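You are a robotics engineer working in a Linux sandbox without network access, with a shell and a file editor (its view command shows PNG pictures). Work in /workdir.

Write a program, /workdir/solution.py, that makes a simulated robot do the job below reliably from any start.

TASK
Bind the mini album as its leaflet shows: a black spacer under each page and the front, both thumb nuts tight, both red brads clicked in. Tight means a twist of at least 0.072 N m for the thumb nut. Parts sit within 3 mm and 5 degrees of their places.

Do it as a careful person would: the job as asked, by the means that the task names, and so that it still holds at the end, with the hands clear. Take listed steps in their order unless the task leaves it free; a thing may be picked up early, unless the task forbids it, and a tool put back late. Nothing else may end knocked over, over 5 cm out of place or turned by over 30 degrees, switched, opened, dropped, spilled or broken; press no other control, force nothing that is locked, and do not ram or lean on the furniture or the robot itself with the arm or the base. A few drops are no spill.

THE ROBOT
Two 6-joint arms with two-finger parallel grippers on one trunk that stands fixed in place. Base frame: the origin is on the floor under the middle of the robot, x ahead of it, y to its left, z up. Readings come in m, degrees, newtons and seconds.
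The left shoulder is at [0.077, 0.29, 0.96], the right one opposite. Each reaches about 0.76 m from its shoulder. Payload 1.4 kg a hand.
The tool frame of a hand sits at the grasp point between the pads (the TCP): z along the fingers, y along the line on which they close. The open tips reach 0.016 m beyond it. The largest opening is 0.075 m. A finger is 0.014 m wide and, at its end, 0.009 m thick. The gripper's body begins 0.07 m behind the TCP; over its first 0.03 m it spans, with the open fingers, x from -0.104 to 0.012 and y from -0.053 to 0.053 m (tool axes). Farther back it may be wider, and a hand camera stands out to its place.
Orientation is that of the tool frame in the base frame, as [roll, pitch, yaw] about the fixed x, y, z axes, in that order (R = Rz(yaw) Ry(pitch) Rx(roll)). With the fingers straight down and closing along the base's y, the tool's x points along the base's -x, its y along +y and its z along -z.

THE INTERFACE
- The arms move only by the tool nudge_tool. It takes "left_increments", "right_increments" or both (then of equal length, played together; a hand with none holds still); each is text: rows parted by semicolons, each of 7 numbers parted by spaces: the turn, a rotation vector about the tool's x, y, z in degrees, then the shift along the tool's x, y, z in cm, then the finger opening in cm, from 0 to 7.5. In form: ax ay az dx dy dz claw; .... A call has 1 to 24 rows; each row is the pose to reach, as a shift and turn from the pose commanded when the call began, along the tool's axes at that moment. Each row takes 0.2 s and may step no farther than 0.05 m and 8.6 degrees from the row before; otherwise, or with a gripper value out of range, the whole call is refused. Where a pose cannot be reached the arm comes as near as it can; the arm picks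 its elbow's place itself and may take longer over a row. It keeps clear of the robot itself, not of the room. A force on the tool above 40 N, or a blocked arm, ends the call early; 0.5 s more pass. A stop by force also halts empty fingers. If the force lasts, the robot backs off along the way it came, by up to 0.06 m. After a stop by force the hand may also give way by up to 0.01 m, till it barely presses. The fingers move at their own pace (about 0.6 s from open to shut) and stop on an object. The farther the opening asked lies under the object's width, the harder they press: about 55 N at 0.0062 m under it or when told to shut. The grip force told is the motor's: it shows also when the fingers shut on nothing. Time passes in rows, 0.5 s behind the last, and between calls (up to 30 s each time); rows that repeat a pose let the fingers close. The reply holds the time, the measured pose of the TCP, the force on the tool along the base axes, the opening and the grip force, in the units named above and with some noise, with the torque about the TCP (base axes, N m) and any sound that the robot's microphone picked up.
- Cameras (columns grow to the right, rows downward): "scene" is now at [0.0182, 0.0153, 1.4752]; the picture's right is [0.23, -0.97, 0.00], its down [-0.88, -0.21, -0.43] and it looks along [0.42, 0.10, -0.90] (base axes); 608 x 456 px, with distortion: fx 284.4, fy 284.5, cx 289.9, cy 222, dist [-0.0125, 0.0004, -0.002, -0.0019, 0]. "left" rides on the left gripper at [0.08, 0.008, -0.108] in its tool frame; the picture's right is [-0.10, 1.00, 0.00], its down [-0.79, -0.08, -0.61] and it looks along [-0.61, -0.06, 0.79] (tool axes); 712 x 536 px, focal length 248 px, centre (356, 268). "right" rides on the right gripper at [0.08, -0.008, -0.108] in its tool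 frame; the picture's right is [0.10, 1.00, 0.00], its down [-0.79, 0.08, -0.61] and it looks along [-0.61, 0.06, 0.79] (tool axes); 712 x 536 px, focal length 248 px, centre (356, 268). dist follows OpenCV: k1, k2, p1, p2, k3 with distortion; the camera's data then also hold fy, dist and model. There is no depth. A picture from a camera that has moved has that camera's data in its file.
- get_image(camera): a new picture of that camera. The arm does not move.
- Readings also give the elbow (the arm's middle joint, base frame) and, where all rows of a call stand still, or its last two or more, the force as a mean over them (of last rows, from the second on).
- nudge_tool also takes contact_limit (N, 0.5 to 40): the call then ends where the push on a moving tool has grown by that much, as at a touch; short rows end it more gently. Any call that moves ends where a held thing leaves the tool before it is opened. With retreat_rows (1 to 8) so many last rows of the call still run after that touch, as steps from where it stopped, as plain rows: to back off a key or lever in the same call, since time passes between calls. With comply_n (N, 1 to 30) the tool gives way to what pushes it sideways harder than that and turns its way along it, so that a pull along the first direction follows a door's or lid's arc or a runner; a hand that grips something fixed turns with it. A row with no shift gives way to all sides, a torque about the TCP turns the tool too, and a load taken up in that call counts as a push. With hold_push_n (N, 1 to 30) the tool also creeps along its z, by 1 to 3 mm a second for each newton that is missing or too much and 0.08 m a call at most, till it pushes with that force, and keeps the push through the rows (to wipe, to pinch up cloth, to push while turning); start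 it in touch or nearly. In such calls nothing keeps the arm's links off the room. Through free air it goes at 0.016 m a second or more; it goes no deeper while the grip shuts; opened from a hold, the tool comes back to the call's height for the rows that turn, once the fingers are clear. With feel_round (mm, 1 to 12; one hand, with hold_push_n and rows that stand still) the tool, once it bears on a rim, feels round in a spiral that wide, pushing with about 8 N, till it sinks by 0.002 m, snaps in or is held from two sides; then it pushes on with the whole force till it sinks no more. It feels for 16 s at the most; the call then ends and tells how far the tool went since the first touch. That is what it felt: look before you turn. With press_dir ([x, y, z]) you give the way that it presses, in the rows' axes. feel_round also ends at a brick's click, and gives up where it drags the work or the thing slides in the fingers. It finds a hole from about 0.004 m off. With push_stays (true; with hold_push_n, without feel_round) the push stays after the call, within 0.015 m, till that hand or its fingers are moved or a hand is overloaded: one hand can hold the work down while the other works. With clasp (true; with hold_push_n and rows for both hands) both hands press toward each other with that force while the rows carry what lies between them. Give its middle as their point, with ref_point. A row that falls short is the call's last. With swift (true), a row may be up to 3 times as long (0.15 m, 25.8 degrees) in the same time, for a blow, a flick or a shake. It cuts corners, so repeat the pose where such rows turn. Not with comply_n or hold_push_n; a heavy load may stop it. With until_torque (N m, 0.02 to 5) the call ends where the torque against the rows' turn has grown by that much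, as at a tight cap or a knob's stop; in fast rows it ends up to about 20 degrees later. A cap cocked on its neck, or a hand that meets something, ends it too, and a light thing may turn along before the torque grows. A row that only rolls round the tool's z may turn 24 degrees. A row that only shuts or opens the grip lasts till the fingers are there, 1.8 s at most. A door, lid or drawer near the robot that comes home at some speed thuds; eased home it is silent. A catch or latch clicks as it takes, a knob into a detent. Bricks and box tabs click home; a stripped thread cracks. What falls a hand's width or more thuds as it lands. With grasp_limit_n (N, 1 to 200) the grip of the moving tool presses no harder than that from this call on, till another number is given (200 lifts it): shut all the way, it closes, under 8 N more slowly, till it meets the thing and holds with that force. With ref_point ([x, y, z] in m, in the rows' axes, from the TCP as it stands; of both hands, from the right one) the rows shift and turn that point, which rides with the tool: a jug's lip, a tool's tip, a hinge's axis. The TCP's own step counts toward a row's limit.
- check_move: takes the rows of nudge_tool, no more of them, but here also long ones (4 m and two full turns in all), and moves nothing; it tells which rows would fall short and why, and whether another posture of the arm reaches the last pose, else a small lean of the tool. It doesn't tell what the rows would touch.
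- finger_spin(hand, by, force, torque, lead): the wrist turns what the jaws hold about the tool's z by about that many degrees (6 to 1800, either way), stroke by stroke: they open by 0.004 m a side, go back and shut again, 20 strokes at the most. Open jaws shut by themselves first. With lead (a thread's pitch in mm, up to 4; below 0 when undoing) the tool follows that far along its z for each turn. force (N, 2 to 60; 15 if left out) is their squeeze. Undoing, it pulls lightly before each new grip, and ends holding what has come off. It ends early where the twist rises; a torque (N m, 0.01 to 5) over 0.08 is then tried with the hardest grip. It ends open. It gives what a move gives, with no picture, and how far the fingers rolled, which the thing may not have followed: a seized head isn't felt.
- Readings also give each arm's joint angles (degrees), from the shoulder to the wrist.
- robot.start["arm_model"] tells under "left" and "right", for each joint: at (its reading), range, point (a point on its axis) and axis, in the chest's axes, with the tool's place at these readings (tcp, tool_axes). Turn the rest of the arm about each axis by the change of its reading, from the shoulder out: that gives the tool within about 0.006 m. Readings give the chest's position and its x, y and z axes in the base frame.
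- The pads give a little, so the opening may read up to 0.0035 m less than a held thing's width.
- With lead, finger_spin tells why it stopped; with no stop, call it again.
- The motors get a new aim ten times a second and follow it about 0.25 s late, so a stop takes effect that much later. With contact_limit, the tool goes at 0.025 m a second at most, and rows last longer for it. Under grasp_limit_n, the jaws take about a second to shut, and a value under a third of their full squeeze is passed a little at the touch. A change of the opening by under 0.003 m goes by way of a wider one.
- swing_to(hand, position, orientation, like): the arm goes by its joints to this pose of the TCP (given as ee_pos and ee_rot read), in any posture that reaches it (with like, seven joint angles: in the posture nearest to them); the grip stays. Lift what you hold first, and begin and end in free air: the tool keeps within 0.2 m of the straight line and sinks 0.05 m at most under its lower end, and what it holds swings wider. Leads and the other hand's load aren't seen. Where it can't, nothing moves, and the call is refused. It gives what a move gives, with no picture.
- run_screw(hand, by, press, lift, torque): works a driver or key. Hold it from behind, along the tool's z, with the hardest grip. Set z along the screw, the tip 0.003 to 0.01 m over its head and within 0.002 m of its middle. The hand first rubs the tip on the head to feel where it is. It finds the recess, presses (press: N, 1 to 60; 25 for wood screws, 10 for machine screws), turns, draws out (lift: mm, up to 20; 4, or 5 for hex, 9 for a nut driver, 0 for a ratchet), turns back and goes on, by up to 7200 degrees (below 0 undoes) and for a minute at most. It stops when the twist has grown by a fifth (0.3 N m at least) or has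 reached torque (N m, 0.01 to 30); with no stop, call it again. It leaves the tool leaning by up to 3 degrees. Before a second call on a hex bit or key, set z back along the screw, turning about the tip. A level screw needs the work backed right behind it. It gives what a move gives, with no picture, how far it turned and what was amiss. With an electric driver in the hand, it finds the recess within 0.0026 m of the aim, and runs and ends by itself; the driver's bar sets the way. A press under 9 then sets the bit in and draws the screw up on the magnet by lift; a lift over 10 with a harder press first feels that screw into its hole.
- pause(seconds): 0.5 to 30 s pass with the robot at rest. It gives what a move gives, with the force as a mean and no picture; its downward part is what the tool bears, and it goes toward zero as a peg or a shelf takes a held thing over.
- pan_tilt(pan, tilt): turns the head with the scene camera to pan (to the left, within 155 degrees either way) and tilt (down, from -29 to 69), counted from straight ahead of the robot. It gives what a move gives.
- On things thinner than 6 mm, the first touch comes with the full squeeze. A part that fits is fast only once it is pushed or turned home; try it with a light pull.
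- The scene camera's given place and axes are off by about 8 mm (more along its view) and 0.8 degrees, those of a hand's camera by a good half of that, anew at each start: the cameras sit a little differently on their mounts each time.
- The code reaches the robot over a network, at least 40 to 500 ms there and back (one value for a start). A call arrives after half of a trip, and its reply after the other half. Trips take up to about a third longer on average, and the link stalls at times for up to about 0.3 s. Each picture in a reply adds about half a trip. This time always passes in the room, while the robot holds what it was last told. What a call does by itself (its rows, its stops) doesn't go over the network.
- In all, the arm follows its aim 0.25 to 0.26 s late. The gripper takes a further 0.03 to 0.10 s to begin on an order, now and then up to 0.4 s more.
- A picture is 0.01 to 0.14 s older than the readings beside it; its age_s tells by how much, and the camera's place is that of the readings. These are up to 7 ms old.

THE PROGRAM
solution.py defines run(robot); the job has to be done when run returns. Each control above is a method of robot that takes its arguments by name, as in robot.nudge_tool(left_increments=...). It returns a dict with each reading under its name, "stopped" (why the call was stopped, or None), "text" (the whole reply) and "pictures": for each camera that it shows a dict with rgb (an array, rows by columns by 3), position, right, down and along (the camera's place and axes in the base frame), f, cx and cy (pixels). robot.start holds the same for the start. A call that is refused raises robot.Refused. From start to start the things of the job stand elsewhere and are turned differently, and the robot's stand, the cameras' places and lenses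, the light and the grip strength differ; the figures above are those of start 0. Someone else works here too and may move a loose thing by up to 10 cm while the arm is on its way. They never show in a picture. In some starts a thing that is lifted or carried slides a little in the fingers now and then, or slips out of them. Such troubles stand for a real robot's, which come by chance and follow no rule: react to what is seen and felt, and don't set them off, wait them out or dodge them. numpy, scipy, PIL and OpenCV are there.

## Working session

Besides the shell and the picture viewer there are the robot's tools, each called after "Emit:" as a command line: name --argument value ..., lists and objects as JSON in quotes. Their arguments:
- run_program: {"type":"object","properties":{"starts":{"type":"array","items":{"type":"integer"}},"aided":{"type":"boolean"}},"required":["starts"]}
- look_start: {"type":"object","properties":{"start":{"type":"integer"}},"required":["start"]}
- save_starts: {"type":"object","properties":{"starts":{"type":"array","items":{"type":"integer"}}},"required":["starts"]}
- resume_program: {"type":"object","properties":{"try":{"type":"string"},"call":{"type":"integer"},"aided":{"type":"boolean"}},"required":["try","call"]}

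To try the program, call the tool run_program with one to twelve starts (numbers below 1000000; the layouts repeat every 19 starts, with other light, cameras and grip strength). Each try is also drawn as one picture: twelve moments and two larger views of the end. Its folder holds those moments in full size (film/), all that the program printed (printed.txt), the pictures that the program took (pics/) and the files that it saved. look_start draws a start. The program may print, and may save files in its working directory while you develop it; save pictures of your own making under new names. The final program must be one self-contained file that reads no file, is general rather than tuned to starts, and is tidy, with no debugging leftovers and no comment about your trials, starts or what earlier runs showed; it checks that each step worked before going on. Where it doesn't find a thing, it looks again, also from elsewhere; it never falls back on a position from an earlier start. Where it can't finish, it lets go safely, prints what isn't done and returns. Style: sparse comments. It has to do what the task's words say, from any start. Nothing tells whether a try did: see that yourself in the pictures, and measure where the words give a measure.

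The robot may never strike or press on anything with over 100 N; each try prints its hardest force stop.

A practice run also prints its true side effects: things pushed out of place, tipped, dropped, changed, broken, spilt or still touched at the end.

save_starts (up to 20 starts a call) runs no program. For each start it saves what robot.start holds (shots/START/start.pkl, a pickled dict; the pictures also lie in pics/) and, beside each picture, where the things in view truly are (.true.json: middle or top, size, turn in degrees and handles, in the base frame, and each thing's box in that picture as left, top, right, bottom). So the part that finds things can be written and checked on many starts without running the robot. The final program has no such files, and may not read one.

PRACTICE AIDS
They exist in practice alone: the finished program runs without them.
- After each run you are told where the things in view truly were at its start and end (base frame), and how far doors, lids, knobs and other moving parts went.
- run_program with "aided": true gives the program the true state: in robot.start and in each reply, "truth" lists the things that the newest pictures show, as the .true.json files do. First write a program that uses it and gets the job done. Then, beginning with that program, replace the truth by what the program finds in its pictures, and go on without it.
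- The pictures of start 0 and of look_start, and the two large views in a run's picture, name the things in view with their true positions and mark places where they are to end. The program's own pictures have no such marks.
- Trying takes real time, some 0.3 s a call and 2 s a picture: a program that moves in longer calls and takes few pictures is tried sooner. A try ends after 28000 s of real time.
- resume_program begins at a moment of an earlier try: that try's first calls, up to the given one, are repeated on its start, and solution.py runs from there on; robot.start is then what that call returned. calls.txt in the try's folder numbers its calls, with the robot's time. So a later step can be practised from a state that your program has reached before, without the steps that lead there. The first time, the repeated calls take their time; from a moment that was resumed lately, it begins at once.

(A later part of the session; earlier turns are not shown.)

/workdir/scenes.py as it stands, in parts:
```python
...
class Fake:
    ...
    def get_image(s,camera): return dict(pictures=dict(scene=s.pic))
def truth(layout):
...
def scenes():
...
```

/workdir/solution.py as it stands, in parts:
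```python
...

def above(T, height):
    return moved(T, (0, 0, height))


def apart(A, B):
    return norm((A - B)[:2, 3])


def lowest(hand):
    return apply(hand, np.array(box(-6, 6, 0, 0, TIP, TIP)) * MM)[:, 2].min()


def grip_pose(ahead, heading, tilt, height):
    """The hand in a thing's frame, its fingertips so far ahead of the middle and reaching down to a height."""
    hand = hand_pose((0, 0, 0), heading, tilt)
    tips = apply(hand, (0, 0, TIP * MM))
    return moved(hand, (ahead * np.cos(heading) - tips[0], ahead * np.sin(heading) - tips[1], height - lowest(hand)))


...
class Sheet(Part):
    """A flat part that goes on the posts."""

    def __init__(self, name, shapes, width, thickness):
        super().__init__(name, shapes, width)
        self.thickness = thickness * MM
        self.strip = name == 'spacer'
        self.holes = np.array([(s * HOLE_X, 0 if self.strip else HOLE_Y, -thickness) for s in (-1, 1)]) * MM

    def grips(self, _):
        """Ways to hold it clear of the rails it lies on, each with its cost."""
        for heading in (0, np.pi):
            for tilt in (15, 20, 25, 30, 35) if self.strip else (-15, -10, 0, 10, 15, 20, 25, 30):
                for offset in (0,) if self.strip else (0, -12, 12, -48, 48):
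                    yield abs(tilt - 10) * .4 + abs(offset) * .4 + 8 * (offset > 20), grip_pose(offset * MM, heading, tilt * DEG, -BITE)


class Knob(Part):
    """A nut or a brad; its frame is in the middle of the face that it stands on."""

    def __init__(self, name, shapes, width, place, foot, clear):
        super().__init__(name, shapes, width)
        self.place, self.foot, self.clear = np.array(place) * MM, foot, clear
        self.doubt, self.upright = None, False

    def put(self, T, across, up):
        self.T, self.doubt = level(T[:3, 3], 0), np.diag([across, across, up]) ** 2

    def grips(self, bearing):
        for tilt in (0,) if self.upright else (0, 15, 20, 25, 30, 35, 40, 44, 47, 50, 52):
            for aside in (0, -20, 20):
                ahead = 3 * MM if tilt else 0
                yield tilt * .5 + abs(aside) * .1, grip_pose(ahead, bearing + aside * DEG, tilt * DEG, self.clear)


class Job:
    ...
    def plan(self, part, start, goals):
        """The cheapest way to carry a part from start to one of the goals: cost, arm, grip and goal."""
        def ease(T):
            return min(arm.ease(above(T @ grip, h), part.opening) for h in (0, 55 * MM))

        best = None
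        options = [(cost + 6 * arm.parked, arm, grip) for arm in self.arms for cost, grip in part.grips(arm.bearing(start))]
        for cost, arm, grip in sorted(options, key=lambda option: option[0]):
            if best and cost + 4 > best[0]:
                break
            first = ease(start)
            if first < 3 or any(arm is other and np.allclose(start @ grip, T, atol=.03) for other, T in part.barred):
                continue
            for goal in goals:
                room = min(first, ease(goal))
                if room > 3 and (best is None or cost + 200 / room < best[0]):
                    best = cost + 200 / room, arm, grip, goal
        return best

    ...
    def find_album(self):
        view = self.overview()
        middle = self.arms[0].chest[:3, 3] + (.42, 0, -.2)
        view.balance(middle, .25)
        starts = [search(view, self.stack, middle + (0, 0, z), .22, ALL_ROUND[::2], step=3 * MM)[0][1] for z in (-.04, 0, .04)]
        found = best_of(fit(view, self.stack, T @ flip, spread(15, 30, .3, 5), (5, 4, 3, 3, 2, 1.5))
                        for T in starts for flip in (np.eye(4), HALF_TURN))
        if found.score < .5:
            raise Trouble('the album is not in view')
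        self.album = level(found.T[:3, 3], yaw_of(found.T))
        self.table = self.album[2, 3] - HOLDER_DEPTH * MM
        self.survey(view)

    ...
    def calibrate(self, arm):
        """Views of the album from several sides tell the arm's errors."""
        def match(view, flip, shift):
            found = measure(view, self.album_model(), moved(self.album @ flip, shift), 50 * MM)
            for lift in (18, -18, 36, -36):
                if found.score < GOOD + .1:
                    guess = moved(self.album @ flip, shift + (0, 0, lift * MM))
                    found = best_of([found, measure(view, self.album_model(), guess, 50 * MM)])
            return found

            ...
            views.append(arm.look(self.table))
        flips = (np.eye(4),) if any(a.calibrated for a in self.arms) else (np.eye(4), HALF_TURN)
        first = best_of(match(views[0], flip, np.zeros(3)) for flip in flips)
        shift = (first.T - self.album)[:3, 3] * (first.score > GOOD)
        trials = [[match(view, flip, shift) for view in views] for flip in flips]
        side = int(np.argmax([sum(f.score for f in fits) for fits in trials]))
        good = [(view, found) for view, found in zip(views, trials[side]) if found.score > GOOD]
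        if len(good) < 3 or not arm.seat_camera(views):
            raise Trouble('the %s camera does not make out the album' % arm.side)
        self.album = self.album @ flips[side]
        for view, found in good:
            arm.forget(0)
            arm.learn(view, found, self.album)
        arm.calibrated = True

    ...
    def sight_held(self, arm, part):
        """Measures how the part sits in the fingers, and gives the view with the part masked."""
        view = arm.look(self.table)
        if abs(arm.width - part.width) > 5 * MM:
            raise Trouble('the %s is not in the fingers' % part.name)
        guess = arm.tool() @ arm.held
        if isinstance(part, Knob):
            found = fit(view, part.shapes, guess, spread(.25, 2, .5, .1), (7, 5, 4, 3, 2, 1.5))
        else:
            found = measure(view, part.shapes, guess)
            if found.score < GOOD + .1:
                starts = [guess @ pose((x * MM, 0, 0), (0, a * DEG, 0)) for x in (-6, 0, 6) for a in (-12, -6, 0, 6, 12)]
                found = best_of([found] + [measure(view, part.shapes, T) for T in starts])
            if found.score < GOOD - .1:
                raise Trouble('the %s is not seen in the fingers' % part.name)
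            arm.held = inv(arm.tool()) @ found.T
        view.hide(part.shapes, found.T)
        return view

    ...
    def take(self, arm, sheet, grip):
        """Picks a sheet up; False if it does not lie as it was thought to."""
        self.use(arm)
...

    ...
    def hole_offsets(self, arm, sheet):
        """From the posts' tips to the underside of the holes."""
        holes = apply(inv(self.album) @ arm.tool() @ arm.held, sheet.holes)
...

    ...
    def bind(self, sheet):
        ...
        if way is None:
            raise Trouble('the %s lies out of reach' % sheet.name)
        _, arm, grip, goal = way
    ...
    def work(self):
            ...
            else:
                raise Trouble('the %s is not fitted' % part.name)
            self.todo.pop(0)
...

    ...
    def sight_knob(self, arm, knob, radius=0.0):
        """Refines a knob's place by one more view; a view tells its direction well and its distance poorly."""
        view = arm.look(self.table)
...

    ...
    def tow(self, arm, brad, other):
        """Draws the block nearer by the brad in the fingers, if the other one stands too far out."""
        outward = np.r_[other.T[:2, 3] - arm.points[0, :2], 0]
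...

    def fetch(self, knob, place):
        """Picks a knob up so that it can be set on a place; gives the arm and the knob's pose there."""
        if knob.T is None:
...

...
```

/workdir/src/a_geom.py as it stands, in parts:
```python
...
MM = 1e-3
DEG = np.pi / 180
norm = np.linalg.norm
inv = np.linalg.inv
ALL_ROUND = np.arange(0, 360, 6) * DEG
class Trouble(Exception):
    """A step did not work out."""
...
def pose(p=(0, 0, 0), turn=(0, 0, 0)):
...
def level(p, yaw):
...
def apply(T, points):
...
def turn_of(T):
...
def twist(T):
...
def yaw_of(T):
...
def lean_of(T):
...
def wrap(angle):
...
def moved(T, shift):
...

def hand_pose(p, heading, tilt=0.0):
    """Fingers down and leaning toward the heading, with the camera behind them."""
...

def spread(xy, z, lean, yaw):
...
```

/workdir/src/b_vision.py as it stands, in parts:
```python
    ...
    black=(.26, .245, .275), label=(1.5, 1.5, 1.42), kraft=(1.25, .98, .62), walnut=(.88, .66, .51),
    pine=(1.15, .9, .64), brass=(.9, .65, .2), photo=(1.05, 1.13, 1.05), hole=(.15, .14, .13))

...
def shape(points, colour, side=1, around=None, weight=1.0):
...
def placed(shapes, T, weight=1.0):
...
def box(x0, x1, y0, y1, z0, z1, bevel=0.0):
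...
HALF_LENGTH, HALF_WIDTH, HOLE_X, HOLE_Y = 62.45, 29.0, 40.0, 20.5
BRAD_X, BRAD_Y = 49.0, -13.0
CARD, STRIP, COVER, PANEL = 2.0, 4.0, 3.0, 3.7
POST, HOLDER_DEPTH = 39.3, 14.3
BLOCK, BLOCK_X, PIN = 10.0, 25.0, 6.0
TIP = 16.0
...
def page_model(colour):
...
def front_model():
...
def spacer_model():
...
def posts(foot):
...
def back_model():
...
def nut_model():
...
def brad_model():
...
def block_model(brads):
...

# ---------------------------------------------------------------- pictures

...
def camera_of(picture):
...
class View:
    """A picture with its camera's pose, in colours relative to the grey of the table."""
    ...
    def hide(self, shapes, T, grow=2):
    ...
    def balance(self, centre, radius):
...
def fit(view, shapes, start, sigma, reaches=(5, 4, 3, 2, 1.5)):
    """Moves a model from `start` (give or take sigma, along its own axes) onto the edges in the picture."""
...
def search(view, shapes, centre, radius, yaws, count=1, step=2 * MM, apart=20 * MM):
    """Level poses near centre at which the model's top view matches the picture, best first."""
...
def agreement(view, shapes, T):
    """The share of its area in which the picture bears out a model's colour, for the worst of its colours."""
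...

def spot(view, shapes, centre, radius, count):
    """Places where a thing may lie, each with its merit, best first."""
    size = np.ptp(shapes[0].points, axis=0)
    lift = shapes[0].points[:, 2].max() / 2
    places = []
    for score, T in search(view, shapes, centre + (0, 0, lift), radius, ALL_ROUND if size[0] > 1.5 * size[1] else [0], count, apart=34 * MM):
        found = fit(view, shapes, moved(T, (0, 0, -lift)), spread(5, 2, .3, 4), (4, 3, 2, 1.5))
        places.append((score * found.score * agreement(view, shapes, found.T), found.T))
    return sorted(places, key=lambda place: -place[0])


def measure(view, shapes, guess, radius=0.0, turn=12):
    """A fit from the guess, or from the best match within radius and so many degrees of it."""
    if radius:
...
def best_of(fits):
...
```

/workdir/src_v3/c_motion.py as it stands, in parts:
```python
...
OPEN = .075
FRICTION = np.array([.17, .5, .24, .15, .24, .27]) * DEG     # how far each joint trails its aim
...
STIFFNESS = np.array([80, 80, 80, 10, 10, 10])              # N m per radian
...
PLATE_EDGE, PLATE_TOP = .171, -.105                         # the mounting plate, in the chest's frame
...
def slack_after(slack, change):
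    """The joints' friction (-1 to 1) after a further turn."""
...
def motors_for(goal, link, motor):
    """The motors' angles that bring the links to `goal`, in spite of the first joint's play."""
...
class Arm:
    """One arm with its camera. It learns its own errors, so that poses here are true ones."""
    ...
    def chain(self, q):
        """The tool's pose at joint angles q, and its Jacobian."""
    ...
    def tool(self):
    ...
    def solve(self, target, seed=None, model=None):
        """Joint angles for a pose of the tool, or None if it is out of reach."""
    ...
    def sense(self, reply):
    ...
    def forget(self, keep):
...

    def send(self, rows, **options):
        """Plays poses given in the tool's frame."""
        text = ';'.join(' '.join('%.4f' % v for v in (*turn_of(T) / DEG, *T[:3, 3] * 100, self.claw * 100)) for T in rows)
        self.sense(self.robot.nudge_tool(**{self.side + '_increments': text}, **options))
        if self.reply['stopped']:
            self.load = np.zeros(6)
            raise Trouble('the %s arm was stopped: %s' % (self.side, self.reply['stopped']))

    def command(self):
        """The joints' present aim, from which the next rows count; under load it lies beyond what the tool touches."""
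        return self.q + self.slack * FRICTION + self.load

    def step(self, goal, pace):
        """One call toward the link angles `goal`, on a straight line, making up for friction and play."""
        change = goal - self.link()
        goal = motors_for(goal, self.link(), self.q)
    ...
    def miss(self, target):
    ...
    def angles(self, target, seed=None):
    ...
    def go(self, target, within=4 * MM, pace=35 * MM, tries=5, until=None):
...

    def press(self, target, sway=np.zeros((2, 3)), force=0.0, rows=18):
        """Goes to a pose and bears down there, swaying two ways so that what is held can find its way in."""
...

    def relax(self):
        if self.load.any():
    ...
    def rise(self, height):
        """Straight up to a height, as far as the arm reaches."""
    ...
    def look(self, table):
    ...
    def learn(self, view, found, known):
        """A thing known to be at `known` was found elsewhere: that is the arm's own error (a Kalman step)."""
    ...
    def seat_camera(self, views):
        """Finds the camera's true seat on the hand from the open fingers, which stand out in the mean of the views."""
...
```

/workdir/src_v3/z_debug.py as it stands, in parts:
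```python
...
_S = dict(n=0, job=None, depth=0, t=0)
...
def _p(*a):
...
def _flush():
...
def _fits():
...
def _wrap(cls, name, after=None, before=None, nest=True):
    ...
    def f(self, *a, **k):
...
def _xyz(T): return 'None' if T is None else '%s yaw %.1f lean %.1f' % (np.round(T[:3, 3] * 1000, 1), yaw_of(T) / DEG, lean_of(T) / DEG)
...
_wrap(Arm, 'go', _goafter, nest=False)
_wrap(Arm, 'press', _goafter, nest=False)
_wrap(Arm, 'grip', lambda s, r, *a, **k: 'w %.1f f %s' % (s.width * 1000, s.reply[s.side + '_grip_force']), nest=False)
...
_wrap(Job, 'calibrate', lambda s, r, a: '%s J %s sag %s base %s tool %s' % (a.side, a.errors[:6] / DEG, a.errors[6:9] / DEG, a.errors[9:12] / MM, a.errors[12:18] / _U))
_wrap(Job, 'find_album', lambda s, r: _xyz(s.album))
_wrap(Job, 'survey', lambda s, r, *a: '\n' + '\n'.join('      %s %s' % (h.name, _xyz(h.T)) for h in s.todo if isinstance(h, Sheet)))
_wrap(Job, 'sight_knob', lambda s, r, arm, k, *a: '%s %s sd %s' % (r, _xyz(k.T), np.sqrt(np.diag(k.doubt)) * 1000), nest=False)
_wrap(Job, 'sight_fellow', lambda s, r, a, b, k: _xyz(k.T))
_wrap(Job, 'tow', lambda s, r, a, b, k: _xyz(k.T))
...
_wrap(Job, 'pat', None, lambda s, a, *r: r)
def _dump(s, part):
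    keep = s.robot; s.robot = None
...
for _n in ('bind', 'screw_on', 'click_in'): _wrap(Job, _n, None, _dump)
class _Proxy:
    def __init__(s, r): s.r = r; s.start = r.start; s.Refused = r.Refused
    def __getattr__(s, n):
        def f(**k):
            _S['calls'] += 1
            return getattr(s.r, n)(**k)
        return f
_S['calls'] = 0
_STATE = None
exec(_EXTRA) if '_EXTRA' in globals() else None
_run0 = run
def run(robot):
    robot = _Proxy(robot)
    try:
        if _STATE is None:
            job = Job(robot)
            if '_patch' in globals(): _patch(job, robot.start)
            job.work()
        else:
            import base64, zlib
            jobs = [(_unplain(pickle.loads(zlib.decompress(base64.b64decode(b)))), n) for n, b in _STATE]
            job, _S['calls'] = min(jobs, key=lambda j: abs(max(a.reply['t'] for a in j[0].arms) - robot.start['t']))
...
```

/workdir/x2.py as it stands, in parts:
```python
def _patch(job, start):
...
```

```bash
cd /workdir && python3 - <<'EOF'
b=open('src/b_vision.py').read()
b=b.replace("brass=(.9, .65, .2)","brass=(.95, .72, .27)")
old=b[b.index("def spot(view"):b.index("def measure(view")]
new='''def spot(view, shapes, centre, radius, count):
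    """Places where a thing may lie, each with its merit."""
    size = np.ptp(shapes[0].points, axis=0)
    lift = shapes[0].points[:, 2].max() / 2
    yaws, step = (np.arange(0, 360, 9) * DEG, 3 * MM) if size[0] > 1.5 * size[1] else ([0], 2 * MM)
    places = []
    for score, T in search(view, shapes, moved(pose(centre), (0, 0, lift))[:3, 3], radius, yaws, count, step, 34 * MM):
        found = fit(view, shapes, moved(T, (0, 0, -lift)), spread(5, 2, .3, 5), (5, 4, 3, 2, 1.5))
        places.append((score * found.score * (.15 + agreement(view, shapes, found.T)), found.T))
    return places


'''.replace("moved(pose(centre), (0, 0, lift))[:3, 3]","centre + (0, 0, lift)")
b=b.replace(old,new)
open('src/b_vision.py','w').write(b)

c=open('src/c_motion.py').read()
old=c[c.index("    def send(self"):c.index("    def command(self")]
new='''    def send(self, rows, **options):
        """Plays poses given in the tool's frame; tells whether the twist that was asked for ended them."""
        text = ';'.join(' '.join('%.4f' % v for v in (*turn_of(T) / DEG, *T[:3, 3] * 100, self.claw * 100)) for T in rows)
        try:
            self.sense(self.robot.nudge_tool(**{self.side + '_increments': text}, **options))
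        except self.robot.Refused as refusal:
            raise Trouble('a move was refused: %s' % refusal)
        stop = self.reply['stopped']
        if stop:
            self.load = np.zeros(6)
            if 'until_torque' not in options or not any(word in stop for word in ('torque', 'twist')):
                raise Trouble('the %s arm was stopped: %s' % (self.side, stop))
        return bool(stop)

'''
c=c.replace(old,new)
old=c[c.index("    def press(self"):c.index("    def relax(self")]
new='''    def play(self, path, forces=0.0, **options):
        """Follows poses, one a row, bearing down with the given forces."""
        first = self.chain(self.command())[0]
        link, motor, slack = self.link(), self.q, self.slack
        rows = []
        for k, (target, force) in enumerate(zip(path, np.broadcast_to(forces, len(path))), 1):
            link, before = self.angles(target, link), link
            motor, before = motors_for(link, before, motor), motor
            slack = slack_after(slack, motor - before)
            aim = motor + slack * FRICTION - force * self.chain(motor)[1][2] / STIFFNESS + max(1 - k / 3, 0) * self.load
            rows.append(inv(first) @ self.chain(aim)[0])
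        if self.send(rows, **options):
            return True
        self.load = aim - self.q - self.slack * FRICTION
        return False

    def press(self, target, force, rows=8):
        self.play(between(self.tool(), target, rows), np.linspace(0, force, rows))

    def feel(self, top, depth, sway, force=0.0):
        """Sinks slowly from the pose `top`, swaying two ways so that what is held can find its way in."""
        path = between(self.tool(), top, 4)
        for k in range(1, 21):
            swing = np.sin(k * np.pi / np.array([3, 4.5])) @ sway * min(1, (20 - k) / 2)
            path.append(moved(top, swing - (0, 0, depth * k / 20)))
        self.play(path, np.linspace(0, force, len(path)))

'''
c=c.replace(old,new)
open('src/c_motion.py','w').write(c)

a=open('src/a_geom.py').read()
a=a.replace('''def hand_pose(''','''def above(T, height):
    return moved(T, (0, 0, height))


def apart(A, B):
    return norm((A - B)[:2, 3])


def between(A, B, count):
    """Even steps from A up to B."""
    way = twist(inv(A) @ B)
    return [A @ pose(t * way[:3], t * way[3:]) for t in np.arange(1, count + 1) / count]


def hand_pose(''')
open('src/a_geom.py','w').write(a)
EOF
cat > src/d_task.py <<'EOF'


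# ---------------------------------------------------------------- the job

PAGES = ('blue', 'red', 'cream', 'green')       # the leaflet's order, from the back up
HALF_TURN = level((0, 0, 0), np.pi)
BITE = 5.5 * MM                                 # how far the fingertips reach below a sheet's top face
SHOULDER = 8.7 * MM                             # where a post widens, from its tip
GOOD = .72                                      # share of an outline that has to be found
SWAYS = ((0, 2.5), (1.5, 2.5), (2.5, 0), (2.5, 1.5), (1.2, 1))
REACH = 103 * DEG                               # how far the wrist rolls either way on a nut


def lowest(hand):
    return apply(hand, np.array(box(-6, 6, 0, 0, TIP, TIP)) * MM)[:, 2].min()


def grip_pose(ahead, heading, tilt, height):
    """The hand in a thing's frame, its fingertips so far ahead of the middle and reaching down to a height."""
    hand = hand_pose((0, 0, 0), heading, tilt)
    tips = apply(hand, (0, 0, TIP * MM))
    return moved(hand, (ahead * np.cos(heading) - tips[0], ahead * np.sin(heading) - tips[1], height - lowest(hand)))


class Part:
    def __init__(self, name, shapes, width, height):
        self.name, self.shapes, self.width = name, shapes, width * MM
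        self.height = height * MM               # of its frame over the table, as it is laid out
        self.opening = min(self.width + 18 * MM, OPEN)
        self.T = None
        self.barred, self.refuted = [], []


class Sheet(Part):
    """A flat part that goes on the posts."""

    def __init__(self, name, shapes, width, thickness):
        super().__init__(name, shapes, width, 13 + thickness)
        self.thickness = thickness * MM
        self.strip = name == 'spacer'
        self.holes = np.array([(s * HOLE_X, 0 if self.strip else HOLE_Y, -thickness) for s in (-1, 1)]) * MM

    def grips(self, _):
        """Ways to hold it clear of the rails it lies on, each with its cost."""
        for heading in (0, np.pi):
            for tilt in (15, 20, 25, 30, 35) if self.strip else (-15, -10, 0, 10, 15, 20, 25, 30):
                for offset in (0,) if self.strip else (0, -12, 12, -48, 48):
                    cost = abs(tilt - 10) * .4 + abs(offset) * .4 + 8 * (offset > 20)
                    yield cost, grip_pose(offset * MM, heading, tilt * DEG, -BITE)


class Knob(Part):
    """A nut or a brad; its frame is in the middle of the face that it stands on."""

    def __init__(self, name, shapes, width, height, place, clear):
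        super().__init__(name, shapes, width, height)
        self.place, self.clear = np.array(place) * MM, clear * MM
        self.doubt, self.upright, self.started = None, False, False

    def put(self, T, across, up):
        self.T, self.doubt = level(T[:3, 3], 0), np.diag([across, across, up]) ** 2

    def grips(self, bearing):
        for tilt in (0,) if self.upright else (0, 15, 20, 25, 30, 35, 40, 44, 47, 50, 52):
            for aside in (0, -20, 20):
                ahead = 3 * MM if tilt else 0
                yield tilt * .5 + abs(aside) * .1, grip_pose(ahead, bearing + aside * DEG, tilt * DEG, self.clear)


class Job:
    def __init__(self, robot):
        self.robot = robot
        self.arms = [Arm(robot, 'right'), Arm(robot, 'left')]
        self.album = self.table = self.block = None
        self.height = 0.0
        self.todo, self.done, self.vacant = [], [], []
        for name in PAGES + ('front',):
            shapes, thickness = (front_model(), COVER) if name == 'front' else (page_model(name), CARD)
            self.todo += [Sheet('spacer', spacer_model(), 16, STRIP), Sheet(name, shapes, 2 * HALF_WIDTH, thickness)]
        self.todo += [Knob('nut', nut_model(), 18, 0, (s * HOLE_X, HOLE_Y), 3) for s in (-1, 1)]
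        self.todo += [Knob('brad', brad_model(), 14.4, BLOCK, (s * BRAD_X, BRAD_Y), 1.5) for s in (-1, 1)]

    def left(self, name):
        return [part for part in self.todo if part.name == name]

    def seat(self, part):
        """A part's place on the album as it now stands."""
        if isinstance(part, Knob):
            return pose((*part.place, self.height))
        return pose((0, HOLE_Y * MM - part.holes[0, 1], self.height + part.thickness))

    def album_model(self):
        sheets = [part for part in self.done if isinstance(part, Sheet)]
        knobs = [part for part in self.done if isinstance(part, Knob)]
        model = back_model()
        for sheet in sheets:
            model += placed(sheet.shapes if sheet in sheets[-2:] else sheet.shapes[:1], sheet.seat, .5)
        capped = sum(part.name == 'nut' and (part in knobs or part.started) for part in self.done + self.todo)
        model += posts(self.height / MM)[capped:]
        return model + [s for knob in knobs for s in placed(knob.shapes, knob.seat, .5)]

    # ------------------------------------------------------------ getting about

    def travel(self, arm, target):
        safe = self.album[2, 3] + (68 + 12 * (self.height > 28 * MM)) * MM
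        if apart(arm.tool(), target) > 30 * MM or norm(turn_of(inv(arm.tool()) @ target)) > 15 * DEG:
            arm.rise(safe)
            high = above(target, max(safe - target[2, 3], 0))
            arm.go(target if arm.solve(high) is None else high, 12 * MM)
        if arm.miss(target) > 4 * MM:
            arm.go(target)

    def hover(self, arm, spot, heading, tilt):
        """Takes up a viewpoint, or the nearest one that the arm reaches."""
        inward = np.r_[arm.points[0, :2] - spot[:2], 0]
        poses = (hand_pose(spot + share * inward, heading, tilt) for share in np.arange(0, .4, .03))
        target = next((T for T in poses if arm.ease(T) > 3), None)
        if target is not None:
            self.travel(arm, target)
        return arm.look(self.table)

    def park(self, arm):
        if not arm.parked:
            if self.album is not None:
                arm.rise(self.album[2, 3] + 110 * MM)
            arm.go(arm.chest @ hand_pose((.25, .37 if arm.side == 'left' else -.37, .04), 0), 20 * MM)
            arm.parked = True

    def use(self, arm):
        for other in self.arms:
            if other is not arm:
                self.park(other)
        arm.parked = False

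    def plan(self, part, start, goals):
        """The cheapest way to carry a part from start to one of the goals: cost, arm, grip and goal."""
        def ease(T):
            return min(arm.ease(above(T @ grip, h), part.opening) for h in (0, 55 * MM))

        best = None
        options = [(cost + 6 * arm.parked, arm, grip) for arm in self.arms for cost, grip in part.grips(arm.bearing(start))]
        for cost, arm, grip in sorted(options, key=lambda option: option[0]):
            if best and cost + 4 > best[0]:
                break
            first = ease(start)
            if first < 3 or any(arm is other and np.allclose(start @ grip, T, atol=.03) for other, T in part.barred):
                continue
            for goal in goals:
                room = min(first, ease(goal))
                if room > 3 and (best is None or cost + 200 / room < best[0]):
                    best = cost + 200 / room, arm, grip, goal
        return best

    # ------------------------------------------------------------ finding things

    def overview(self):
        for arm in self.arms:
            self.park(arm)
        picture = self.robot.get_image(camera='scene')['pictures']['scene']
        view = View(picture, camera_of(picture))
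        view.hide([shape(box(0, PLATE_EDGE / MM, -400, 400, PLATE_TOP / MM, PLATE_TOP / MM), 'black')], self.arms[0].chest, 3)
        for arm in self.arms:
            view.hide([shape(box(-110, 110, -70, 70, -250, 20), 'black')], arm.tool())
        return view

    def find_album(self):
        middle = self.arms[0].chest[:3, 3] + (.42, 0, -.2)
        for pan in (None, 0, -25, 25):
            if pan is not None:
                self.robot.pan_tilt(pan=pan, tilt=62)
            view = self.overview().balance(middle, .25)
            starts = [search(view, back_model(), middle + (0, 0, z), .22, ALL_ROUND[::2], step=3 * MM)[0][1] for z in (-.04, 0, .04)]
            found = best_of(fit(view, back_model(), T @ flip, spread(15, 30, .3, 5), (5, 4, 3, 3, 2, 1.5))
                            for T in starts for flip in (np.eye(4), HALF_TURN))
            if found.score > .5:
                self.album = level(found.T[:3, 3], yaw_of(found.T))
                self.table = self.album[2, 3] - HOLDER_DEPTH * MM
                view.balance(self.album[:3, 3], .25)
                for name in ('front',) + PAGES + ('spacer', 'brad', 'nut'):
                    self.survey(view, name, self.album[:2, 3], .45, .05)
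                return
        raise Trouble('the album is not in view')

    def survey(self, view, name, middle, radius, least):
        """Looks for the loose parts of a name in a view."""
        alike = self.left(name)
        if not alike:
            return
        view.hide(self.album_model(), self.album)
        for part in self.todo:
            if part.name != name and part.T is not None:
                view.hide(part.shapes[:1], part.T)
        shapes, count = (block_model(len(alike)), 1) if name == 'brad' else (alike[0].shapes, len(alike))
        places = spot(view, shapes, np.r_[middle, self.table + alike[0].height], radius, count + 3)
        places = [(merit * .4 ** sum(apart(T, R) < 35 * MM for R in alike[0].refuted), T) for merit, T in places]
        places = sorted(places, key=lambda place: -place[0])[:count]
        places = [T for merit, T in places if merit > max(least, .55 * places[0][0])]
        if name == 'brad' and places:
            self.set_block(places[0], 8 * MM)
        for part, T in zip(alike * (name != 'brad'), sorted(places, key=lambda T: -T[0, 3])):
            if isinstance(part, Knob):
                part.put(T, 10 * MM, 3 * MM)
            else:
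                part.T = level(T[:3, 3], yaw_of(T))

    def set_block(self, T, doubt):
        """Places the brads' block, and with it the brads: the nearer one first."""
        self.block = level(T[:3, 3], yaw_of(T))
        brads = self.left('brad')
        places = [self.block @ pose((x * MM, 0, 0)) for x in (-BLOCK_X, BLOCK_X)[:len(brads)]]
        for brad, place in zip(brads, sorted(places, key=lambda T: norm(T[:2, 3] - self.arms[0].points[0, :2]))):
            brad.put(place, doubt, doubt / 2)

    def find(self, part):
        """Looks for a missing part with the scene camera, then with the hands' cameras."""
        if len(part.refuted) < 3:
            self.survey(self.overview().balance(self.album[:3, 3], .25), part.name, self.album[:2, 3], .5, .05)
        for arm, reach, aside in ((0, .5, -10), (0, .42, 30), (0, .36, -30), (1, .36, -5), (1, .25, 15), (1, .38, 35)):
            if part.T is not None:
                return
            arm = self.arms[arm]
            self.use(arm)
            arm.claw = OPEN
            bearing = arm.bearing(self.album) + aside * DEG
            place = np.r_[arm.points[0, :2] + reach * np.array([np.cos(bearing), np.sin(bearing)]), self.table + .15]
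            self.survey(self.hover(arm, place, bearing, 30 * DEG), part.name, place[:2], .28, .15)

    def lose(self, part):
        part.refuted.append(part.T)
        part.T = None

    # ------------------------------------------------------------ measuring

    def calibrate(self, arm):
        """Views of the album from several sides tell the arm's errors."""
        def match(view, flip, shift):
            found = measure(view, self.album_model(), moved(self.album @ flip, shift), 50 * MM)
            for lift in (18, -18, 36, -36):
                if found.score < GOOD + .1:
                    guess = moved(self.album @ flip, shift + (0, 0, lift * MM))
                    found = best_of([found, measure(view, self.album_model(), guess, 50 * MM)])
            return found

        self.use(arm)
        arm.claw = OPEN
        bearing = arm.bearing(self.album)
        views = []
        for ahead, aside, height, turn, tilt in ((0, 0, 120, 0, 0), (-20, 40, 90, 75, 15), (60, 0, 95, 0, 25),
                                                 (-20, -40, 90, -75, 15), (-40, 0, 85, 0, 0)):
            place = apply(level(self.album[:3, 3], bearing), np.array([ahead, aside, height]) * MM)
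            views.append(self.hover(arm, place, bearing + turn * DEG, tilt * DEG))
        flips = (np.eye(4),) if any(a.calibrated for a in self.arms) else (np.eye(4), HALF_TURN)
        first = best_of(match(views[0], flip, np.zeros(3)) for flip in flips)
        shift = (first.T - self.album)[:3, 3] * (first.score > GOOD)
        if first.score > GOOD + .15:
            flips = [flip for flip in flips if abs(wrap(yaw_of(first.T) - yaw_of(self.album @ flip))) < 90 * DEG]
        trials = [[match(view, flip, shift) for view in views] for flip in flips]
        side = int(np.argmax([sum(f.score for f in fits) for fits in trials]))
        good = [(view, found) for view, found in zip(views, trials[side]) if found.score > GOOD]
        if len(good) < 3 or not arm.seat_camera(views):
            return
        self.album = self.album @ flips[side]
        for view, found in good:
            arm.forget(0)
            arm.learn(view, found, self.album)
        arm.calibrated = True

    def sight_album(self, arm, view):
        found = measure(view, self.album_model(), self.album)
        if found.score < GOOD and found.seen > 250:
            found = best_of([found, measure(view, self.album_model(), self.album, 15 * MM, 4)])
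        good = found.score > GOOD - .1 and (found.seen > 250 or norm((found.T - self.album)[:3, 3]) < 4 * MM)
        if good:
            arm.learn(view, found, self.album)
        return good

    def recognise(self, view, shapes, guess, tries):
        """The true pose of a long part near the guess, sought within growing radii, turns and other heights."""
        for radius, turn, lift in tries:
            flips = (np.eye(4), HALF_TURN) if radius else (np.eye(4),)
            found = best_of(measure(view, shapes, above(guess @ flip, lift * MM), radius * MM, turn) for flip in flips)
            if found.score > GOOD and found.seen > 80 and agreement(view, shapes, found.T) > .5:
                return found.T
        return None

    def sight(self, arm, sheet, tries):
        view = arm.look(self.table)
        if self.height and apart(sheet.T, self.album) > 70 * MM:
            view.hide(self.album_model(), self.album)
        found = self.recognise(view, sheet.shapes, sheet.T, tries)
        if found is not None:
            flipped = sheet.strip and abs(wrap(yaw_of(found) - yaw_of(sheet.T))) > 90 * DEG
            sheet.T = found @ HALF_TURN if flipped else found
        return found is not None

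    def sight_held(self, arm, part):
        """Measures how the part sits in the fingers, and gives the view with the part masked."""
        view = arm.look(self.table)
        if abs(arm.width - part.width) > 5 * MM:
            raise Trouble('the %s is not in the fingers' % part.name)
        guess = arm.tool() @ arm.held
        if isinstance(part, Knob):
            found = fit(view, part.shapes, guess, spread(.25, 2, .5, .1), (7, 5, 4, 3, 2, 1.5))
        else:
            found = measure(view, part.shapes, guess)
            for x, angle in ((0, 6), (0, -6), (6, 0), (-6, 0), (0, 14), (0, -14), (12, 0), (-12, 0)):
                if found.score < GOOD + .05:
                    found = best_of([found, measure(view, part.shapes, guess @ pose((x * MM, 0, 0), (0, angle * DEG, 0)))])
            if found.score < GOOD - .1:
                raise Trouble('the %s is not seen in the fingers' % part.name)
            arm.held = inv(arm.tool()) @ found.T
        view.hide(part.shapes, found.T)
        return view

    def check(self, arm, part):
        return self.sight_album(arm, self.sight_held(arm, part))

    # ------------------------------------------------------------ handling

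    def reach(self, arm, target, across, below, over):
        def there():
            off = (arm.tool() - target)[:3, 3]
            return norm(off[:2]) < across and -below < off[2] < over

        arm.go(target, tries=8, until=there)
        arm.relax()

    def seize(self, arm, part):
        arm.grip(0, 50)
        if abs(arm.width - part.width) > 4 * MM:
            arm.grip(part.opening)
            return False
        arm.held = inv(arm.tool()) @ part.T
        arm.held[1, 3] = 0
        return True

    def lift(self, arm):
        arm.go(above(arm.tool(), 12 * MM), tries=1, pace=8 * MM)

    def let_go(self, arm, part):
        arm.relax()
        arm.grip(part.width + 9 * MM)
        arm.held = None
        arm.go(above(arm.tool(), 25 * MM), tries=1, pace=12 * MM)

    def lay_down(self, arm, part, goal):
        self.travel(arm, above(goal @ inv(arm.held), 12 * MM))
        self.sight_held(arm, part)
        self.reach(arm, goal @ inv(arm.held), 2 * MM, 2 * MM, MM)
        self.let_go(arm, part)
        part.T = goal

    def sway(self, along, across):
        """Two swings along the album's sides, the larger one first."""
        swings = self.album[:3, :2].T * [[along * MM], [across * MM]]
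        return swings if along > across else swings[::-1]

    # ------------------------------------------------------------ the sheets

    def take(self, arm, sheet, grip):
        """Picks a sheet up; False if it does not lie as it was thought to."""
        self.use(arm)
        arm.claw = sheet.opening
        self.travel(arm, above(sheet.T @ grip, 45 * MM))
        before = sheet.T
        if not self.sight(arm, sheet, ((22, 12, 0), (22, 12, -14), (130, 90, 0), (130, 90, -14))):
            self.lose(sheet)
            return False
        if apart(before, sheet.T) > 30 * MM or abs(wrap(yaw_of(before) - yaw_of(sheet.T))) > 15 * DEG:
            return False
        arm.go(above(sheet.T @ grip, 14 * MM), 2 * MM, tries=2)
        before = sheet.T
        if not self.sight(arm, sheet, ((0, 0, 0), (12, 8, 0))) or apart(before, sheet.T) > 8 * MM:
            return False
        if sheet.T[2, 3] < self.table + 8 * MM:
            self.reach(arm, above(sheet.T @ grip, BITE), 2.5 * MM, 2 * MM, 2 * MM)
            arm.press(above(sheet.T @ grip, BITE - sheet.thickness), 1.5)
        else:
            self.reach(arm, sheet.T @ grip, 2.5 * MM, 2 * MM, .8 * MM)
        return self.seize(arm, sheet)

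    def hole_offsets(self, arm, sheet):
        """From the posts' tips to the underside of the holes."""
        holes = apply(inv(self.album) @ arm.tool() @ arm.held, sheet.holes)
        return holes[np.argsort(holes[:, 0])] - np.array([(s * HOLE_X, HOLE_Y, POST) for s in (-1, 1)]) * MM

    def thread(self, arm, sheet, goal):
        """Lowers a sheet over the posts' tips, past their shoulders and down to the stack."""
        def hand(depth, aside=0.0):
            return moved(goal, self.album[:3, :3] @ (0, aside, POST * MM - self.height - depth)) @ inv(arm.held)

        if apart(sheet.T, goal) > 4 * MM:
            self.travel(arm, hand(-14 * MM, (-12 if sheet.strip else -22) * MM))
            self.check(arm, sheet)
            arm.go(hand(-4 * MM), tries=1, pace=15 * MM)
        self.check(arm, sheet)
        floor = self.album[2, 3] + self.height + (PANEL * MM if sheet.strip else 0) + 1.2 * MM
        for attempt in range(30):
            off = self.hole_offsets(arm, sheet)
            depth, astray = -off[:, 2].max(), norm(off[:, :2], axis=1).max() > 4.5 * MM
            bottom = min(POST * MM - self.height, lowest(hand(0)) - floor)
            sway = self.sway(*SWAYS[np.random.randint(len(SWAYS))])
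            if astray and off[:, 2].min() < MM:
                arm.go(above(arm.tool(), 5 * MM - off[:, 2].min()), tries=1, pace=8 * MM)
            elif depth < 2 * MM:
                arm.feel(hand(-2.5 * MM), 8 * MM, sway)
            elif depth < SHOULDER + 1.6 * MM:
                arm.feel(hand(SHOULDER - 3 * MM), min(9 * MM, bottom - SHOULDER + 6 * MM), sway)
            elif depth < bottom - 2.5 * MM:
                arm.press(hand(bottom), .3 * (attempt > 6), 10)
            else:
                return self.let_go(arm, sheet)
            self.check(arm, sheet)
        raise Trouble('the %s does not go down the posts' % sheet.name)

    def seated(self, arm, sheet, goal):
        """Sees whether a sheet that was let go lies in its place."""
        view = arm.look(self.table)
        found = fit(view, sheet.shapes, goal, spread(1, 3, 2, .5), (8, 6, 4, 3, 2, 1.5))
        for lift, angle in ((6, 0), (4, 5), (4, -5), (14, 0), (POST - SHOULDER / MM - self.height / MM, 0)):
            if found.score < GOOD + .1:
                guess = above(goal, lift * MM) @ pose(turn=(0, angle * DEG, 0))
                other = fit(view, sheet.shapes, guess, spread(1, 5, 3, .5), (8, 6, 4, 3, 2, 1.5))
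                found = other if other.score > found.score + .08 else found
        relative = inv(view.camera) @ found.T
        view.hide(sheet.shapes, found.T)
        self.sight_album(arm, view)
        sheet.T = view.camera @ relative
        return found.score < GOOD or apply(inv(goal) @ sheet.T, sheet.holes)[:, 2].max() + sheet.thickness < 5 * MM

    def bind(self, sheet):
        seat = self.album @ self.seat(sheet)
        goals = [seat, seat @ HALF_TURN] if sheet.strip else [seat]
        hanging = apart(sheet.T, seat) < 4 * MM
        if hanging:
            goals = [min(goals, key=lambda T: abs(wrap(yaw_of(T) - yaw_of(sheet.T))))]
        way = self.plan(sheet, sheet.T, goals)
        direct = way is not None
        if not direct or way[0] > 50:
            stops = [T @ flip for T in self.vacant if .05 < apart(T, sheet.T) < .15 for flip in (np.eye(4), HALF_TURN)]
            onward = [self.plan(sheet, T, goals) for T in stops]
            detour = self.plan(sheet, sheet.T, [T for T, then in zip(stops, onward) if then and then[0] < 50])
            if detour:
                way, direct = detour, False
        if way is None:
            self.lose(sheet)
            raise Trouble('the %s lies out of reach' % sheet.name)
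        _, arm, grip, goal = way
        try:
            if not self.take(arm, sheet, grip):
                return False
        except Trouble:
            sheet.barred.append((arm, sheet.T @ grip))
            raise
        if not hanging:
            self.lift(arm)
        if not direct:
            self.lay_down(arm, sheet, goal)
            return False
        if not sheet.strip and not hanging:
            self.vacant.append(sheet.T)
        self.thread(arm, sheet, goal)
        return self.seated(arm, sheet, goal)
EOF
cat > src/e_knobs.py <<'EOF'

    # ------------------------------------------------------------ nuts and brads

    def sight_knob(self, arm, knob, radius=0.0):
        """Refines a knob's place by one more view; a view tells its direction well and its distance poorly."""
        view = arm.look(self.table)
        if apart(knob.T, self.album) < 60 * MM:
            hidden = view.hidden.copy()
            view.hide(knob.shapes, knob.T, 5)
            self.sight_album(arm, view)
            view.hidden = hidden
        else:
            view.hide(self.album_model(), self.album)
        if knob.name == 'brad' and radius:
            tries = ((25, 12, 0), (25, 12, -10), (25, 12, 10), (120, 90, 0))
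            block = self.recognise(view, block_model(len(self.left('brad'))), self.block, tries)
            if block is None:
                return False
            self.set_block(block, 2 * MM)
        elif radius:
            knob.T = above(search(view, knob.shapes, knob.T[:3, 3] + (0, 0, 6 * MM), radius, [0])[0][1], -6 * MM)
        found = fit(view, knob.shapes, knob.T, spread(5, 5, .3, .1), (10, 8, 6, 4, 3, 2, 1.5))
        if found.score < .55 or agreement(view, knob.shapes, found.T) < .3:
            return False
        ray = found.T[:3, 3] + (0, 0, 6 * MM) - view.camera[:3, 3]
        noise = np.outer(ray, ray) * .025 ** 2 + np.eye(3) * (.3 * MM) ** 2
        doubt = knob.doubt + np.eye(3) * (.4 * MM) ** 2
        gain = doubt @ inv(doubt + noise)
        knob.T, knob.doubt = moved(knob.T, gain @ (found.T - knob.T)[:3, 3]), doubt - gain @ doubt
        return True

    def take_knob(self, arm, knob, grip):
        self.use(arm)
        arm.claw = knob.opening
        for height, radius in ((45, 28), (18, 0), (7, 0)):
            self.travel(arm, above(knob.T @ grip, height * MM))
            before = knob.T
            if not self.sight_knob(arm, knob, radius * MM):
                self.lose(knob)
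                return False
            if apart(before, knob.T) > 30 * MM or arm.ease(knob.T @ grip, knob.opening) < 0:
                return False
        self.reach(arm, knob.T @ grip, 1.2 * MM, MM, MM)
        self.sight_knob(arm, knob)
        if arm.miss(knob.T @ grip) > 1.6 * MM:
            self.reach(arm, knob.T @ grip, 1.2 * MM, MM, MM)
        return self.seize(arm, knob)

    def tow(self, arm, brad, other):
        """Draws the block nearer by the brad in the fingers, if the other one stands too far out."""
        outward = np.r_[other.T[:2, 3] - arm.points[0, :2], 0]
        for shift in np.arange(0, 45, 5) * MM:
            way = -outward / norm(outward) * shift
            plan = self.plan(other, moved(other.T, way), [self.album @ self.seat(other)])
            if plan and lean_of(plan[2]) > np.pi - 48 * DEG:
                break
        if shift > 10 * MM:
            before = arm.tool()
            arm.play([before] * 4 + between(before, moved(before, way), 16), np.r_[1, 2, np.full(18, 3)])
            arm.relax()
            way = (arm.tool() - before)[:3, 3] * (1, 1, 0)
            self.block, brad.T, other.T = (moved(T, way) for T in (self.block, brad.T, other.T))

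    def fetch(self, knob, place):
        """Picks a knob up so that it can be set on a place; gives the arm and the knob's pose there."""
        way = self.plan(knob, knob.T, [level(place[:3, 3], turn * DEG) for turn in (0, 30, -30)])
        if way is None:
            way = self.plan(knob, moved(knob.T, (-20 * MM, 0, 0)), [level(place[:3, 3], 0)])
        if way is None:
            self.lose(knob)
            raise Trouble('the %s lies out of reach' % knob.name)
        _, arm, grip, goal = way
        if not self.take_knob(arm, knob, grip):
            return None
        if knob.name == 'brad' and len(self.left('brad')) > 1:
            other = self.left('brad')[1]
            self.tow(arm, knob, other)
            if apart(self.block @ pose((-BLOCK_X * MM, 0, 0)), other.T) > BLOCK_X * MM:
                self.block = self.block @ HALF_TURN
        self.lift(arm)
        return arm, goal

    def offset(self, arm, goal):
        return (arm.tool() @ arm.held - goal)[:3, 3]

    def enter(self, arm, knob, goal, rim, depth):
        """Feels a knob onto its post or into its hole, till it is so far below the height where it would catch."""
        self.travel(arm, above(goal, rim + 10 * MM) @ inv(arm.held))
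        self.check(arm, knob)
        arm.go(above(goal, rim + 4 * MM) @ inv(arm.held), tries=1)
        self.check(arm, knob)
        for attempt in range(10):
            sway = self.sway(*((1.2, 2.2), (2.2, 1.2), (1, 3.5))[attempt % 3])
            arm.feel(above(goal, rim + 1.5 * MM) @ inv(arm.held), 5.5 * MM, sway, .3)
            self.check(arm, knob)
            off = self.offset(arm, goal)
            if off[2] < rim - depth and norm(off[:2]) < 3.5 * MM:
                return
        raise Trouble('the %s does not find its way in' % knob.name)

    def start_nut(self, nut):
        """Sets a nut on its post with the fingers upright; gives the arm, which still holds it."""
        label = self.album @ pose((0, -8 * MM, self.height))
        got = self.fetch(nut, label)
        if not got:
            return None
        arm, goal = got
        if lean_of(arm.held) < np.pi - 4 * DEG:
            self.travel(arm, above(goal, 12 * MM) @ inv(arm.held))
            self.check(arm, nut)
            arm.go(above(goal, 3 * MM) @ inv(arm.held), 1.5 * MM)
            self.check(arm, nut)
            arm.press(goal @ inv(arm.held), 1, 6)
            nut.put(level(np.r_[(arm.tool() @ arm.held)[:2, 3], label[2, 3]], 0), 1.5 * MM, .3 * MM)
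            self.let_go(arm, nut)
            nut.upright = True
            return None
        seat = self.album @ self.seat(nut)
        heading = yaw_of(inv(arm.held)) + np.pi
        goal = level(seat[:3, 3], arm.bearing(seat) + REACH - heading)
        self.enter(arm, nut, goal, self.album[2, 3] + POST * MM - seat[2, 3], 1.3 * MM)
        return arm

    def roll(self, arm, seat, begin, end, rows, force, **options):
        """Rolls the hand about a post, between headings counted from the arm's bearing."""
        now = inv(level(seat[:3, 3], arm.bearing(seat) + begin)) @ arm.tool()
        ahead, height = (now[0, 3], lowest(now)) if force else (0, 4.5 * MM)
        speeds = np.r_[0, 0, .4, .8, np.ones(rows - 6), .6, .2] if force else np.r_[.3, np.ones(rows - 3), .5, .15]
        grip = grip_pose(ahead, 0, 0, height)
        path = [level(seat[:3, 3], arm.bearing(seat) + begin + t * (end - begin)) @ grip for t in np.cumsum(speeds) / speeds.sum()]
        return arm.play(path, force * np.r_[.5, np.ones(rows - 3), .5, 0], swift=True, **options)

    def nut_height(self, arm, nut, seat):
        """How far a nut on its post stands over the front."""
        view = arm.look(self.table)
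        hidden = view.hidden.copy()
        view.hide(nut.shapes, nut.T, 5)
        self.sight_album(arm, view)
        view.hidden = hidden
        found = fit(view, nut.shapes, nut.T, spread(.4, 3, .5, .1), (7, 5, 4, 3, 2, 1.5))
        if found.score < .5 or apart(found.T, seat) > 3 * MM:
            return None
        nut.T = above(seat, found.T[2, 3] - seat[2, 3])
        return nut.T[2, 3] - seat[2, 3]

    def heading(self, arm, seat):
        return wrap(yaw_of(arm.tool()) + np.pi - arm.bearing(seat))

    def screw_on(self, nut):
        seat = self.album @ self.seat(nut)
        arm = self.start_nut(nut)
        if not arm:
            return False
        nut.started, nut.T = True, above(seat, self.offset(arm, seat)[2])
        stops = 0
        for stroke in range(22):
            squeeze, limit = TESTS[stops]
            arm.grip(0, squeeze)
            stopped = self.roll(arm, seat, self.heading(arm, seat), -REACH, 24 if stops else 20, 3, until_torque=limit)
            arm.held = None
            arm.grip(nut.opening)
            self.nut_height(arm, nut, seat)
            stops += stopped
            if stops == len(TESTS):
                break
            self.roll(arm, seat, self.heading(arm, seat), REACH, 13, 0)
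            self.nut_height(arm, nut, seat)
            target = level(seat[:3, 3], arm.bearing(seat) + REACH) @ grip_pose(0, 0, 0, 4.5 * MM)
            if apart(arm.tool(), target) > 1.5 * MM or abs((arm.tool() - target)[2, 3]) > 2.5 * MM:
                self.reach(arm, target, 1.5 * MM, 2.5 * MM, 2.5 * MM)
        self.let_go(arm, nut)
        return True

    def click_in(self, brad):
        seat = self.album @ self.seat(brad)
        got = self.fetch(brad, seat)
        if not got:
            return False
        arm, goal = got
        self.enter(arm, brad, goal, PIN * MM, 1.5 * MM)
        for force in (3, 6, 10, 15, 20, 26):
            arm.press(goal @ inv(arm.held), force)
            heard = 'click' in arm.reply['text']
            self.check(arm, brad)
            if heard:
                break
        self.let_go(arm, brad)
        brad.put(seat, .3 * MM, 4 * MM)
        self.sight_knob(arm, brad)
        return True

    # ------------------------------------------------------------ the whole

    def recover(self, part):
        """Puts back what is still in the fingers, and lifts the hands clear."""
        for arm in self.arms:
            if arm.held is not None and abs(arm.width - part.width) < 5 * MM:
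                arm.rise(self.album[2, 3] + 68 * MM)
                self.lay_down(arm, part, part.T)
            elif arm.held is not None:
                arm.held = part.T = None
            if not arm.parked:
                arm.rise(self.album[2, 3] + 80 * MM)

    def fit_part(self, part):
        step = dict(nut=self.screw_on, brad=self.click_in).get(part.name, self.bind)
        for _ in range(10):
            try:
                if part.T is None:
                    self.find(part)
                if part.T is not None and step(part):
                    return
            except Trouble as trouble:
                print(trouble)
                try:
                    self.recover(part)
                except Trouble as trouble:
                    print(trouble)
        raise Trouble('the %s is not fitted' % part.name)

    def work(self):
        self.find_album()
        for arm in reversed(self.arms):
            for _ in range(3):
                if not arm.calibrated:
                    self.calibrate(arm)
            if not arm.calibrated:
                raise Trouble('the %s camera does not make out the album' % arm.side)
        while self.todo:
            part = self.todo[0]
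            self.fit_part(part)
            part.seat = self.seat(part)
            self.height += part.thickness if isinstance(part, Sheet) else 0
            self.done.append(self.todo.pop(0))
        for arm in self.arms:
            self.park(arm)


TESTS = ((15, .1), (15, .1), (25, .14))


def run(robot):
    Job(robot).work()
EOF
python3 - <<'EOF'
z=open('/workdir/src/z_debug.py').read()
z=z.replace("_wrap(Arm, 'press', _goafter, nest=False)","""def _playafter(self, r, path, forces=0, **k):
    T = self.tool(); target = path[-1]; A = _S['job'].album[:3, :3].T
    return '%s off %s %s F %s M %s w %.1f f %.1f %s' % (r, A @ (T - target)[:3, 3] * 1000, A @ turn_of(T @ inv(target)) / DEG, self.reply[self.side + '_wrist_force'], self.reply[self.side + '_wrist_torque'], self.width * 1000, np.max(forces), k.get('until_torque', ''))
_wrap(Arm, 'play', _playafter, nest=False)
_wrap(Arm, 'feel', None, lambda s, top, d, sway, *a: 'sway %s' % np.round(abs(sway @ _S['job'].album[:3, :2]).sum(0) * 1000, 1), nest=False)
_wrap(Job, 'nut_height', lambda s, r, arm, nut, seat: '%s hand %s head %.0f' % (r and round(r * 1000, 2), apply(inv(seat) @ arm.tool(), (0, 0, TIP * MM)) * 1000, s.heading(arm, seat) / DEG), nest=False)
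_wrap(Job, 'seated', lambda s, r, arm, sheet, goal: '%s %s' % (r, twist(inv(goal) @ sheet.T) / _U), nest=False)
_wrap(Job, 'find', lambda s, r, k: _xyz(k.T), lambda s, k: k.name)""")
z=z.replace("_wrap(Job, 'find_album', lambda s, r: _xyz(s.album))\n_wrap(Job, 'survey', lambda s, r, *a: '\\n' + '\\n'.join('      %s %s' % (h.name, _xyz(h.T)) for h in s.todo if isinstance(h, Sheet)))",
"_wrap(Job, 'find_album', lambda s, r: _xyz(s.album) + '\\n' + '\\n'.join('      %s %s' % (h.name, _xyz(h.T)) for h in s.todo))")
i=z.index("def _dump(s, part):"); j=z.index("class _Proxy:")
z=z[:i]+"for _n in ('bind', 'screw_on', 'click_in'): _wrap(Job, _n, None, lambda s, part: '==== %s call %d' % (part.name, _S['calls']))\nclass _Cap(Exception): pass\n"+z[j:]
z=z.replace("            _S['calls'] += 1\n","            _S['calls'] += 1\n            if _S['t'] > _S.get('cap', 1e9): raise _Cap('cap')\n")
i=z.index("_STATE = None")
z=z[:i]+'''def run(robot):
    robot = _Proxy(robot)
    try:
        job = _S['job'] = Job(robot)
        if '_patch' in globals(): _patch(job, robot.start)
        job.work()
    except _Cap: print('cap; left', len(job.todo))
    except Exception: _fits(); print(traceback.format_exc()[-400:]); _p(traceback.format_exc())
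    _flush(); pickle.dump([tuple(tuple(x) if isinstance(x, Fit) else x for x in l) for l in _LOG], open('log.pkl', 'wb'))
'''
open('/workdir/src/z_debug.py','w').write(z)
EOF
cat > an47.py <<'EOF'
from scenes import *
import time
done=set()
for name,n,job in scenes():
    if n in done: continue
    done.add(n); t0=time.time()
    job.find_album()
    sh=job.album[:3,3]-(.377,-.026,.76); Tr=truth(n%19)
    def near(T):
        if T is None: return None
        t=min(Tr,key=lambda t:norm((np.array(t['centre'])+sh-T[:3,3])[:2])); return '%s%d'%(t['name'].split()[-1][:2],norm((np.array(t['centre'])+sh-T[:3,3])[:2])*1000)
    print(name,[near(p.T) for p in job.todo],round(time.time()-t0,1))
EOF
python3 an47.py
```

```text
008_start9 ['st2', 'pa1', 'st2', 'pa2', 'st0', 'pa1', 'st0', 'pa1', 'st0', 'fr1', 'nu2', 'nu3', 'br2', 'br2'] 11.9
009_start0 ['st2', 'pa1', 'st1', 'pa3', 'st2', 'pa2', 'st1', 'pa1', 'st2', 'fr2', 'nu5', 'nu2', 'br3', 'br2'] 12.1
009_start12 ['st4', 'pa1', 'st2', 'pa4', 'st2', 'pa2', 'st2', 'pa1', 'st1', 'fr2', 'nu5', 'nu3', 'br3', 'br4'] 11.9
009_start3 ['st1', 'pa1', 'st0', 'pa2', 'st1', 'pa1', 'st1', 'pa2', 'st0', 'fr2', 'nu1', 'nu0', 'br1', 'br1'] 12.0
009_start7 ['st4', 'pa1', 'st3', 'pa3', 'st4', 'pa2', 'st3', 'pa4', 'st2', 'fr4', 'nu2', 'nu1', 'br2', 'br3'] 10.6
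012_start11 ['st2', 'pa1', 'st1', 'pa1', 'st2', 'pa1', 'st2', 'pa3', 'st3', 'fr4', 'nu2', 'nu1', 'br1', 'br1'] 11.7
012_start18 ['st3', 'pa1', 'st2', 'pa5', 'st2', 'pa3', 'st1', 'pa2', 'st0', 'fr1', 'nu4', 'nu3', 'br5', 'br5'] 12.0
012_start4 ['st1', 'pa2', 'st1', 'pa1', 'st2', 'pa1', 'st3', 'pa3', 'st2', 'fr4', 'nu2', 'nu1', 'br1', 'br1'] 11.8
012_start5 ['st3', 'pa1', 'st3', 'pa3', 'st1', 'pa2', 'st1', 'pa2', 'st2', 'fr3', 'nu4', 'nu1', 'br3', 'br4'] 11.0
```

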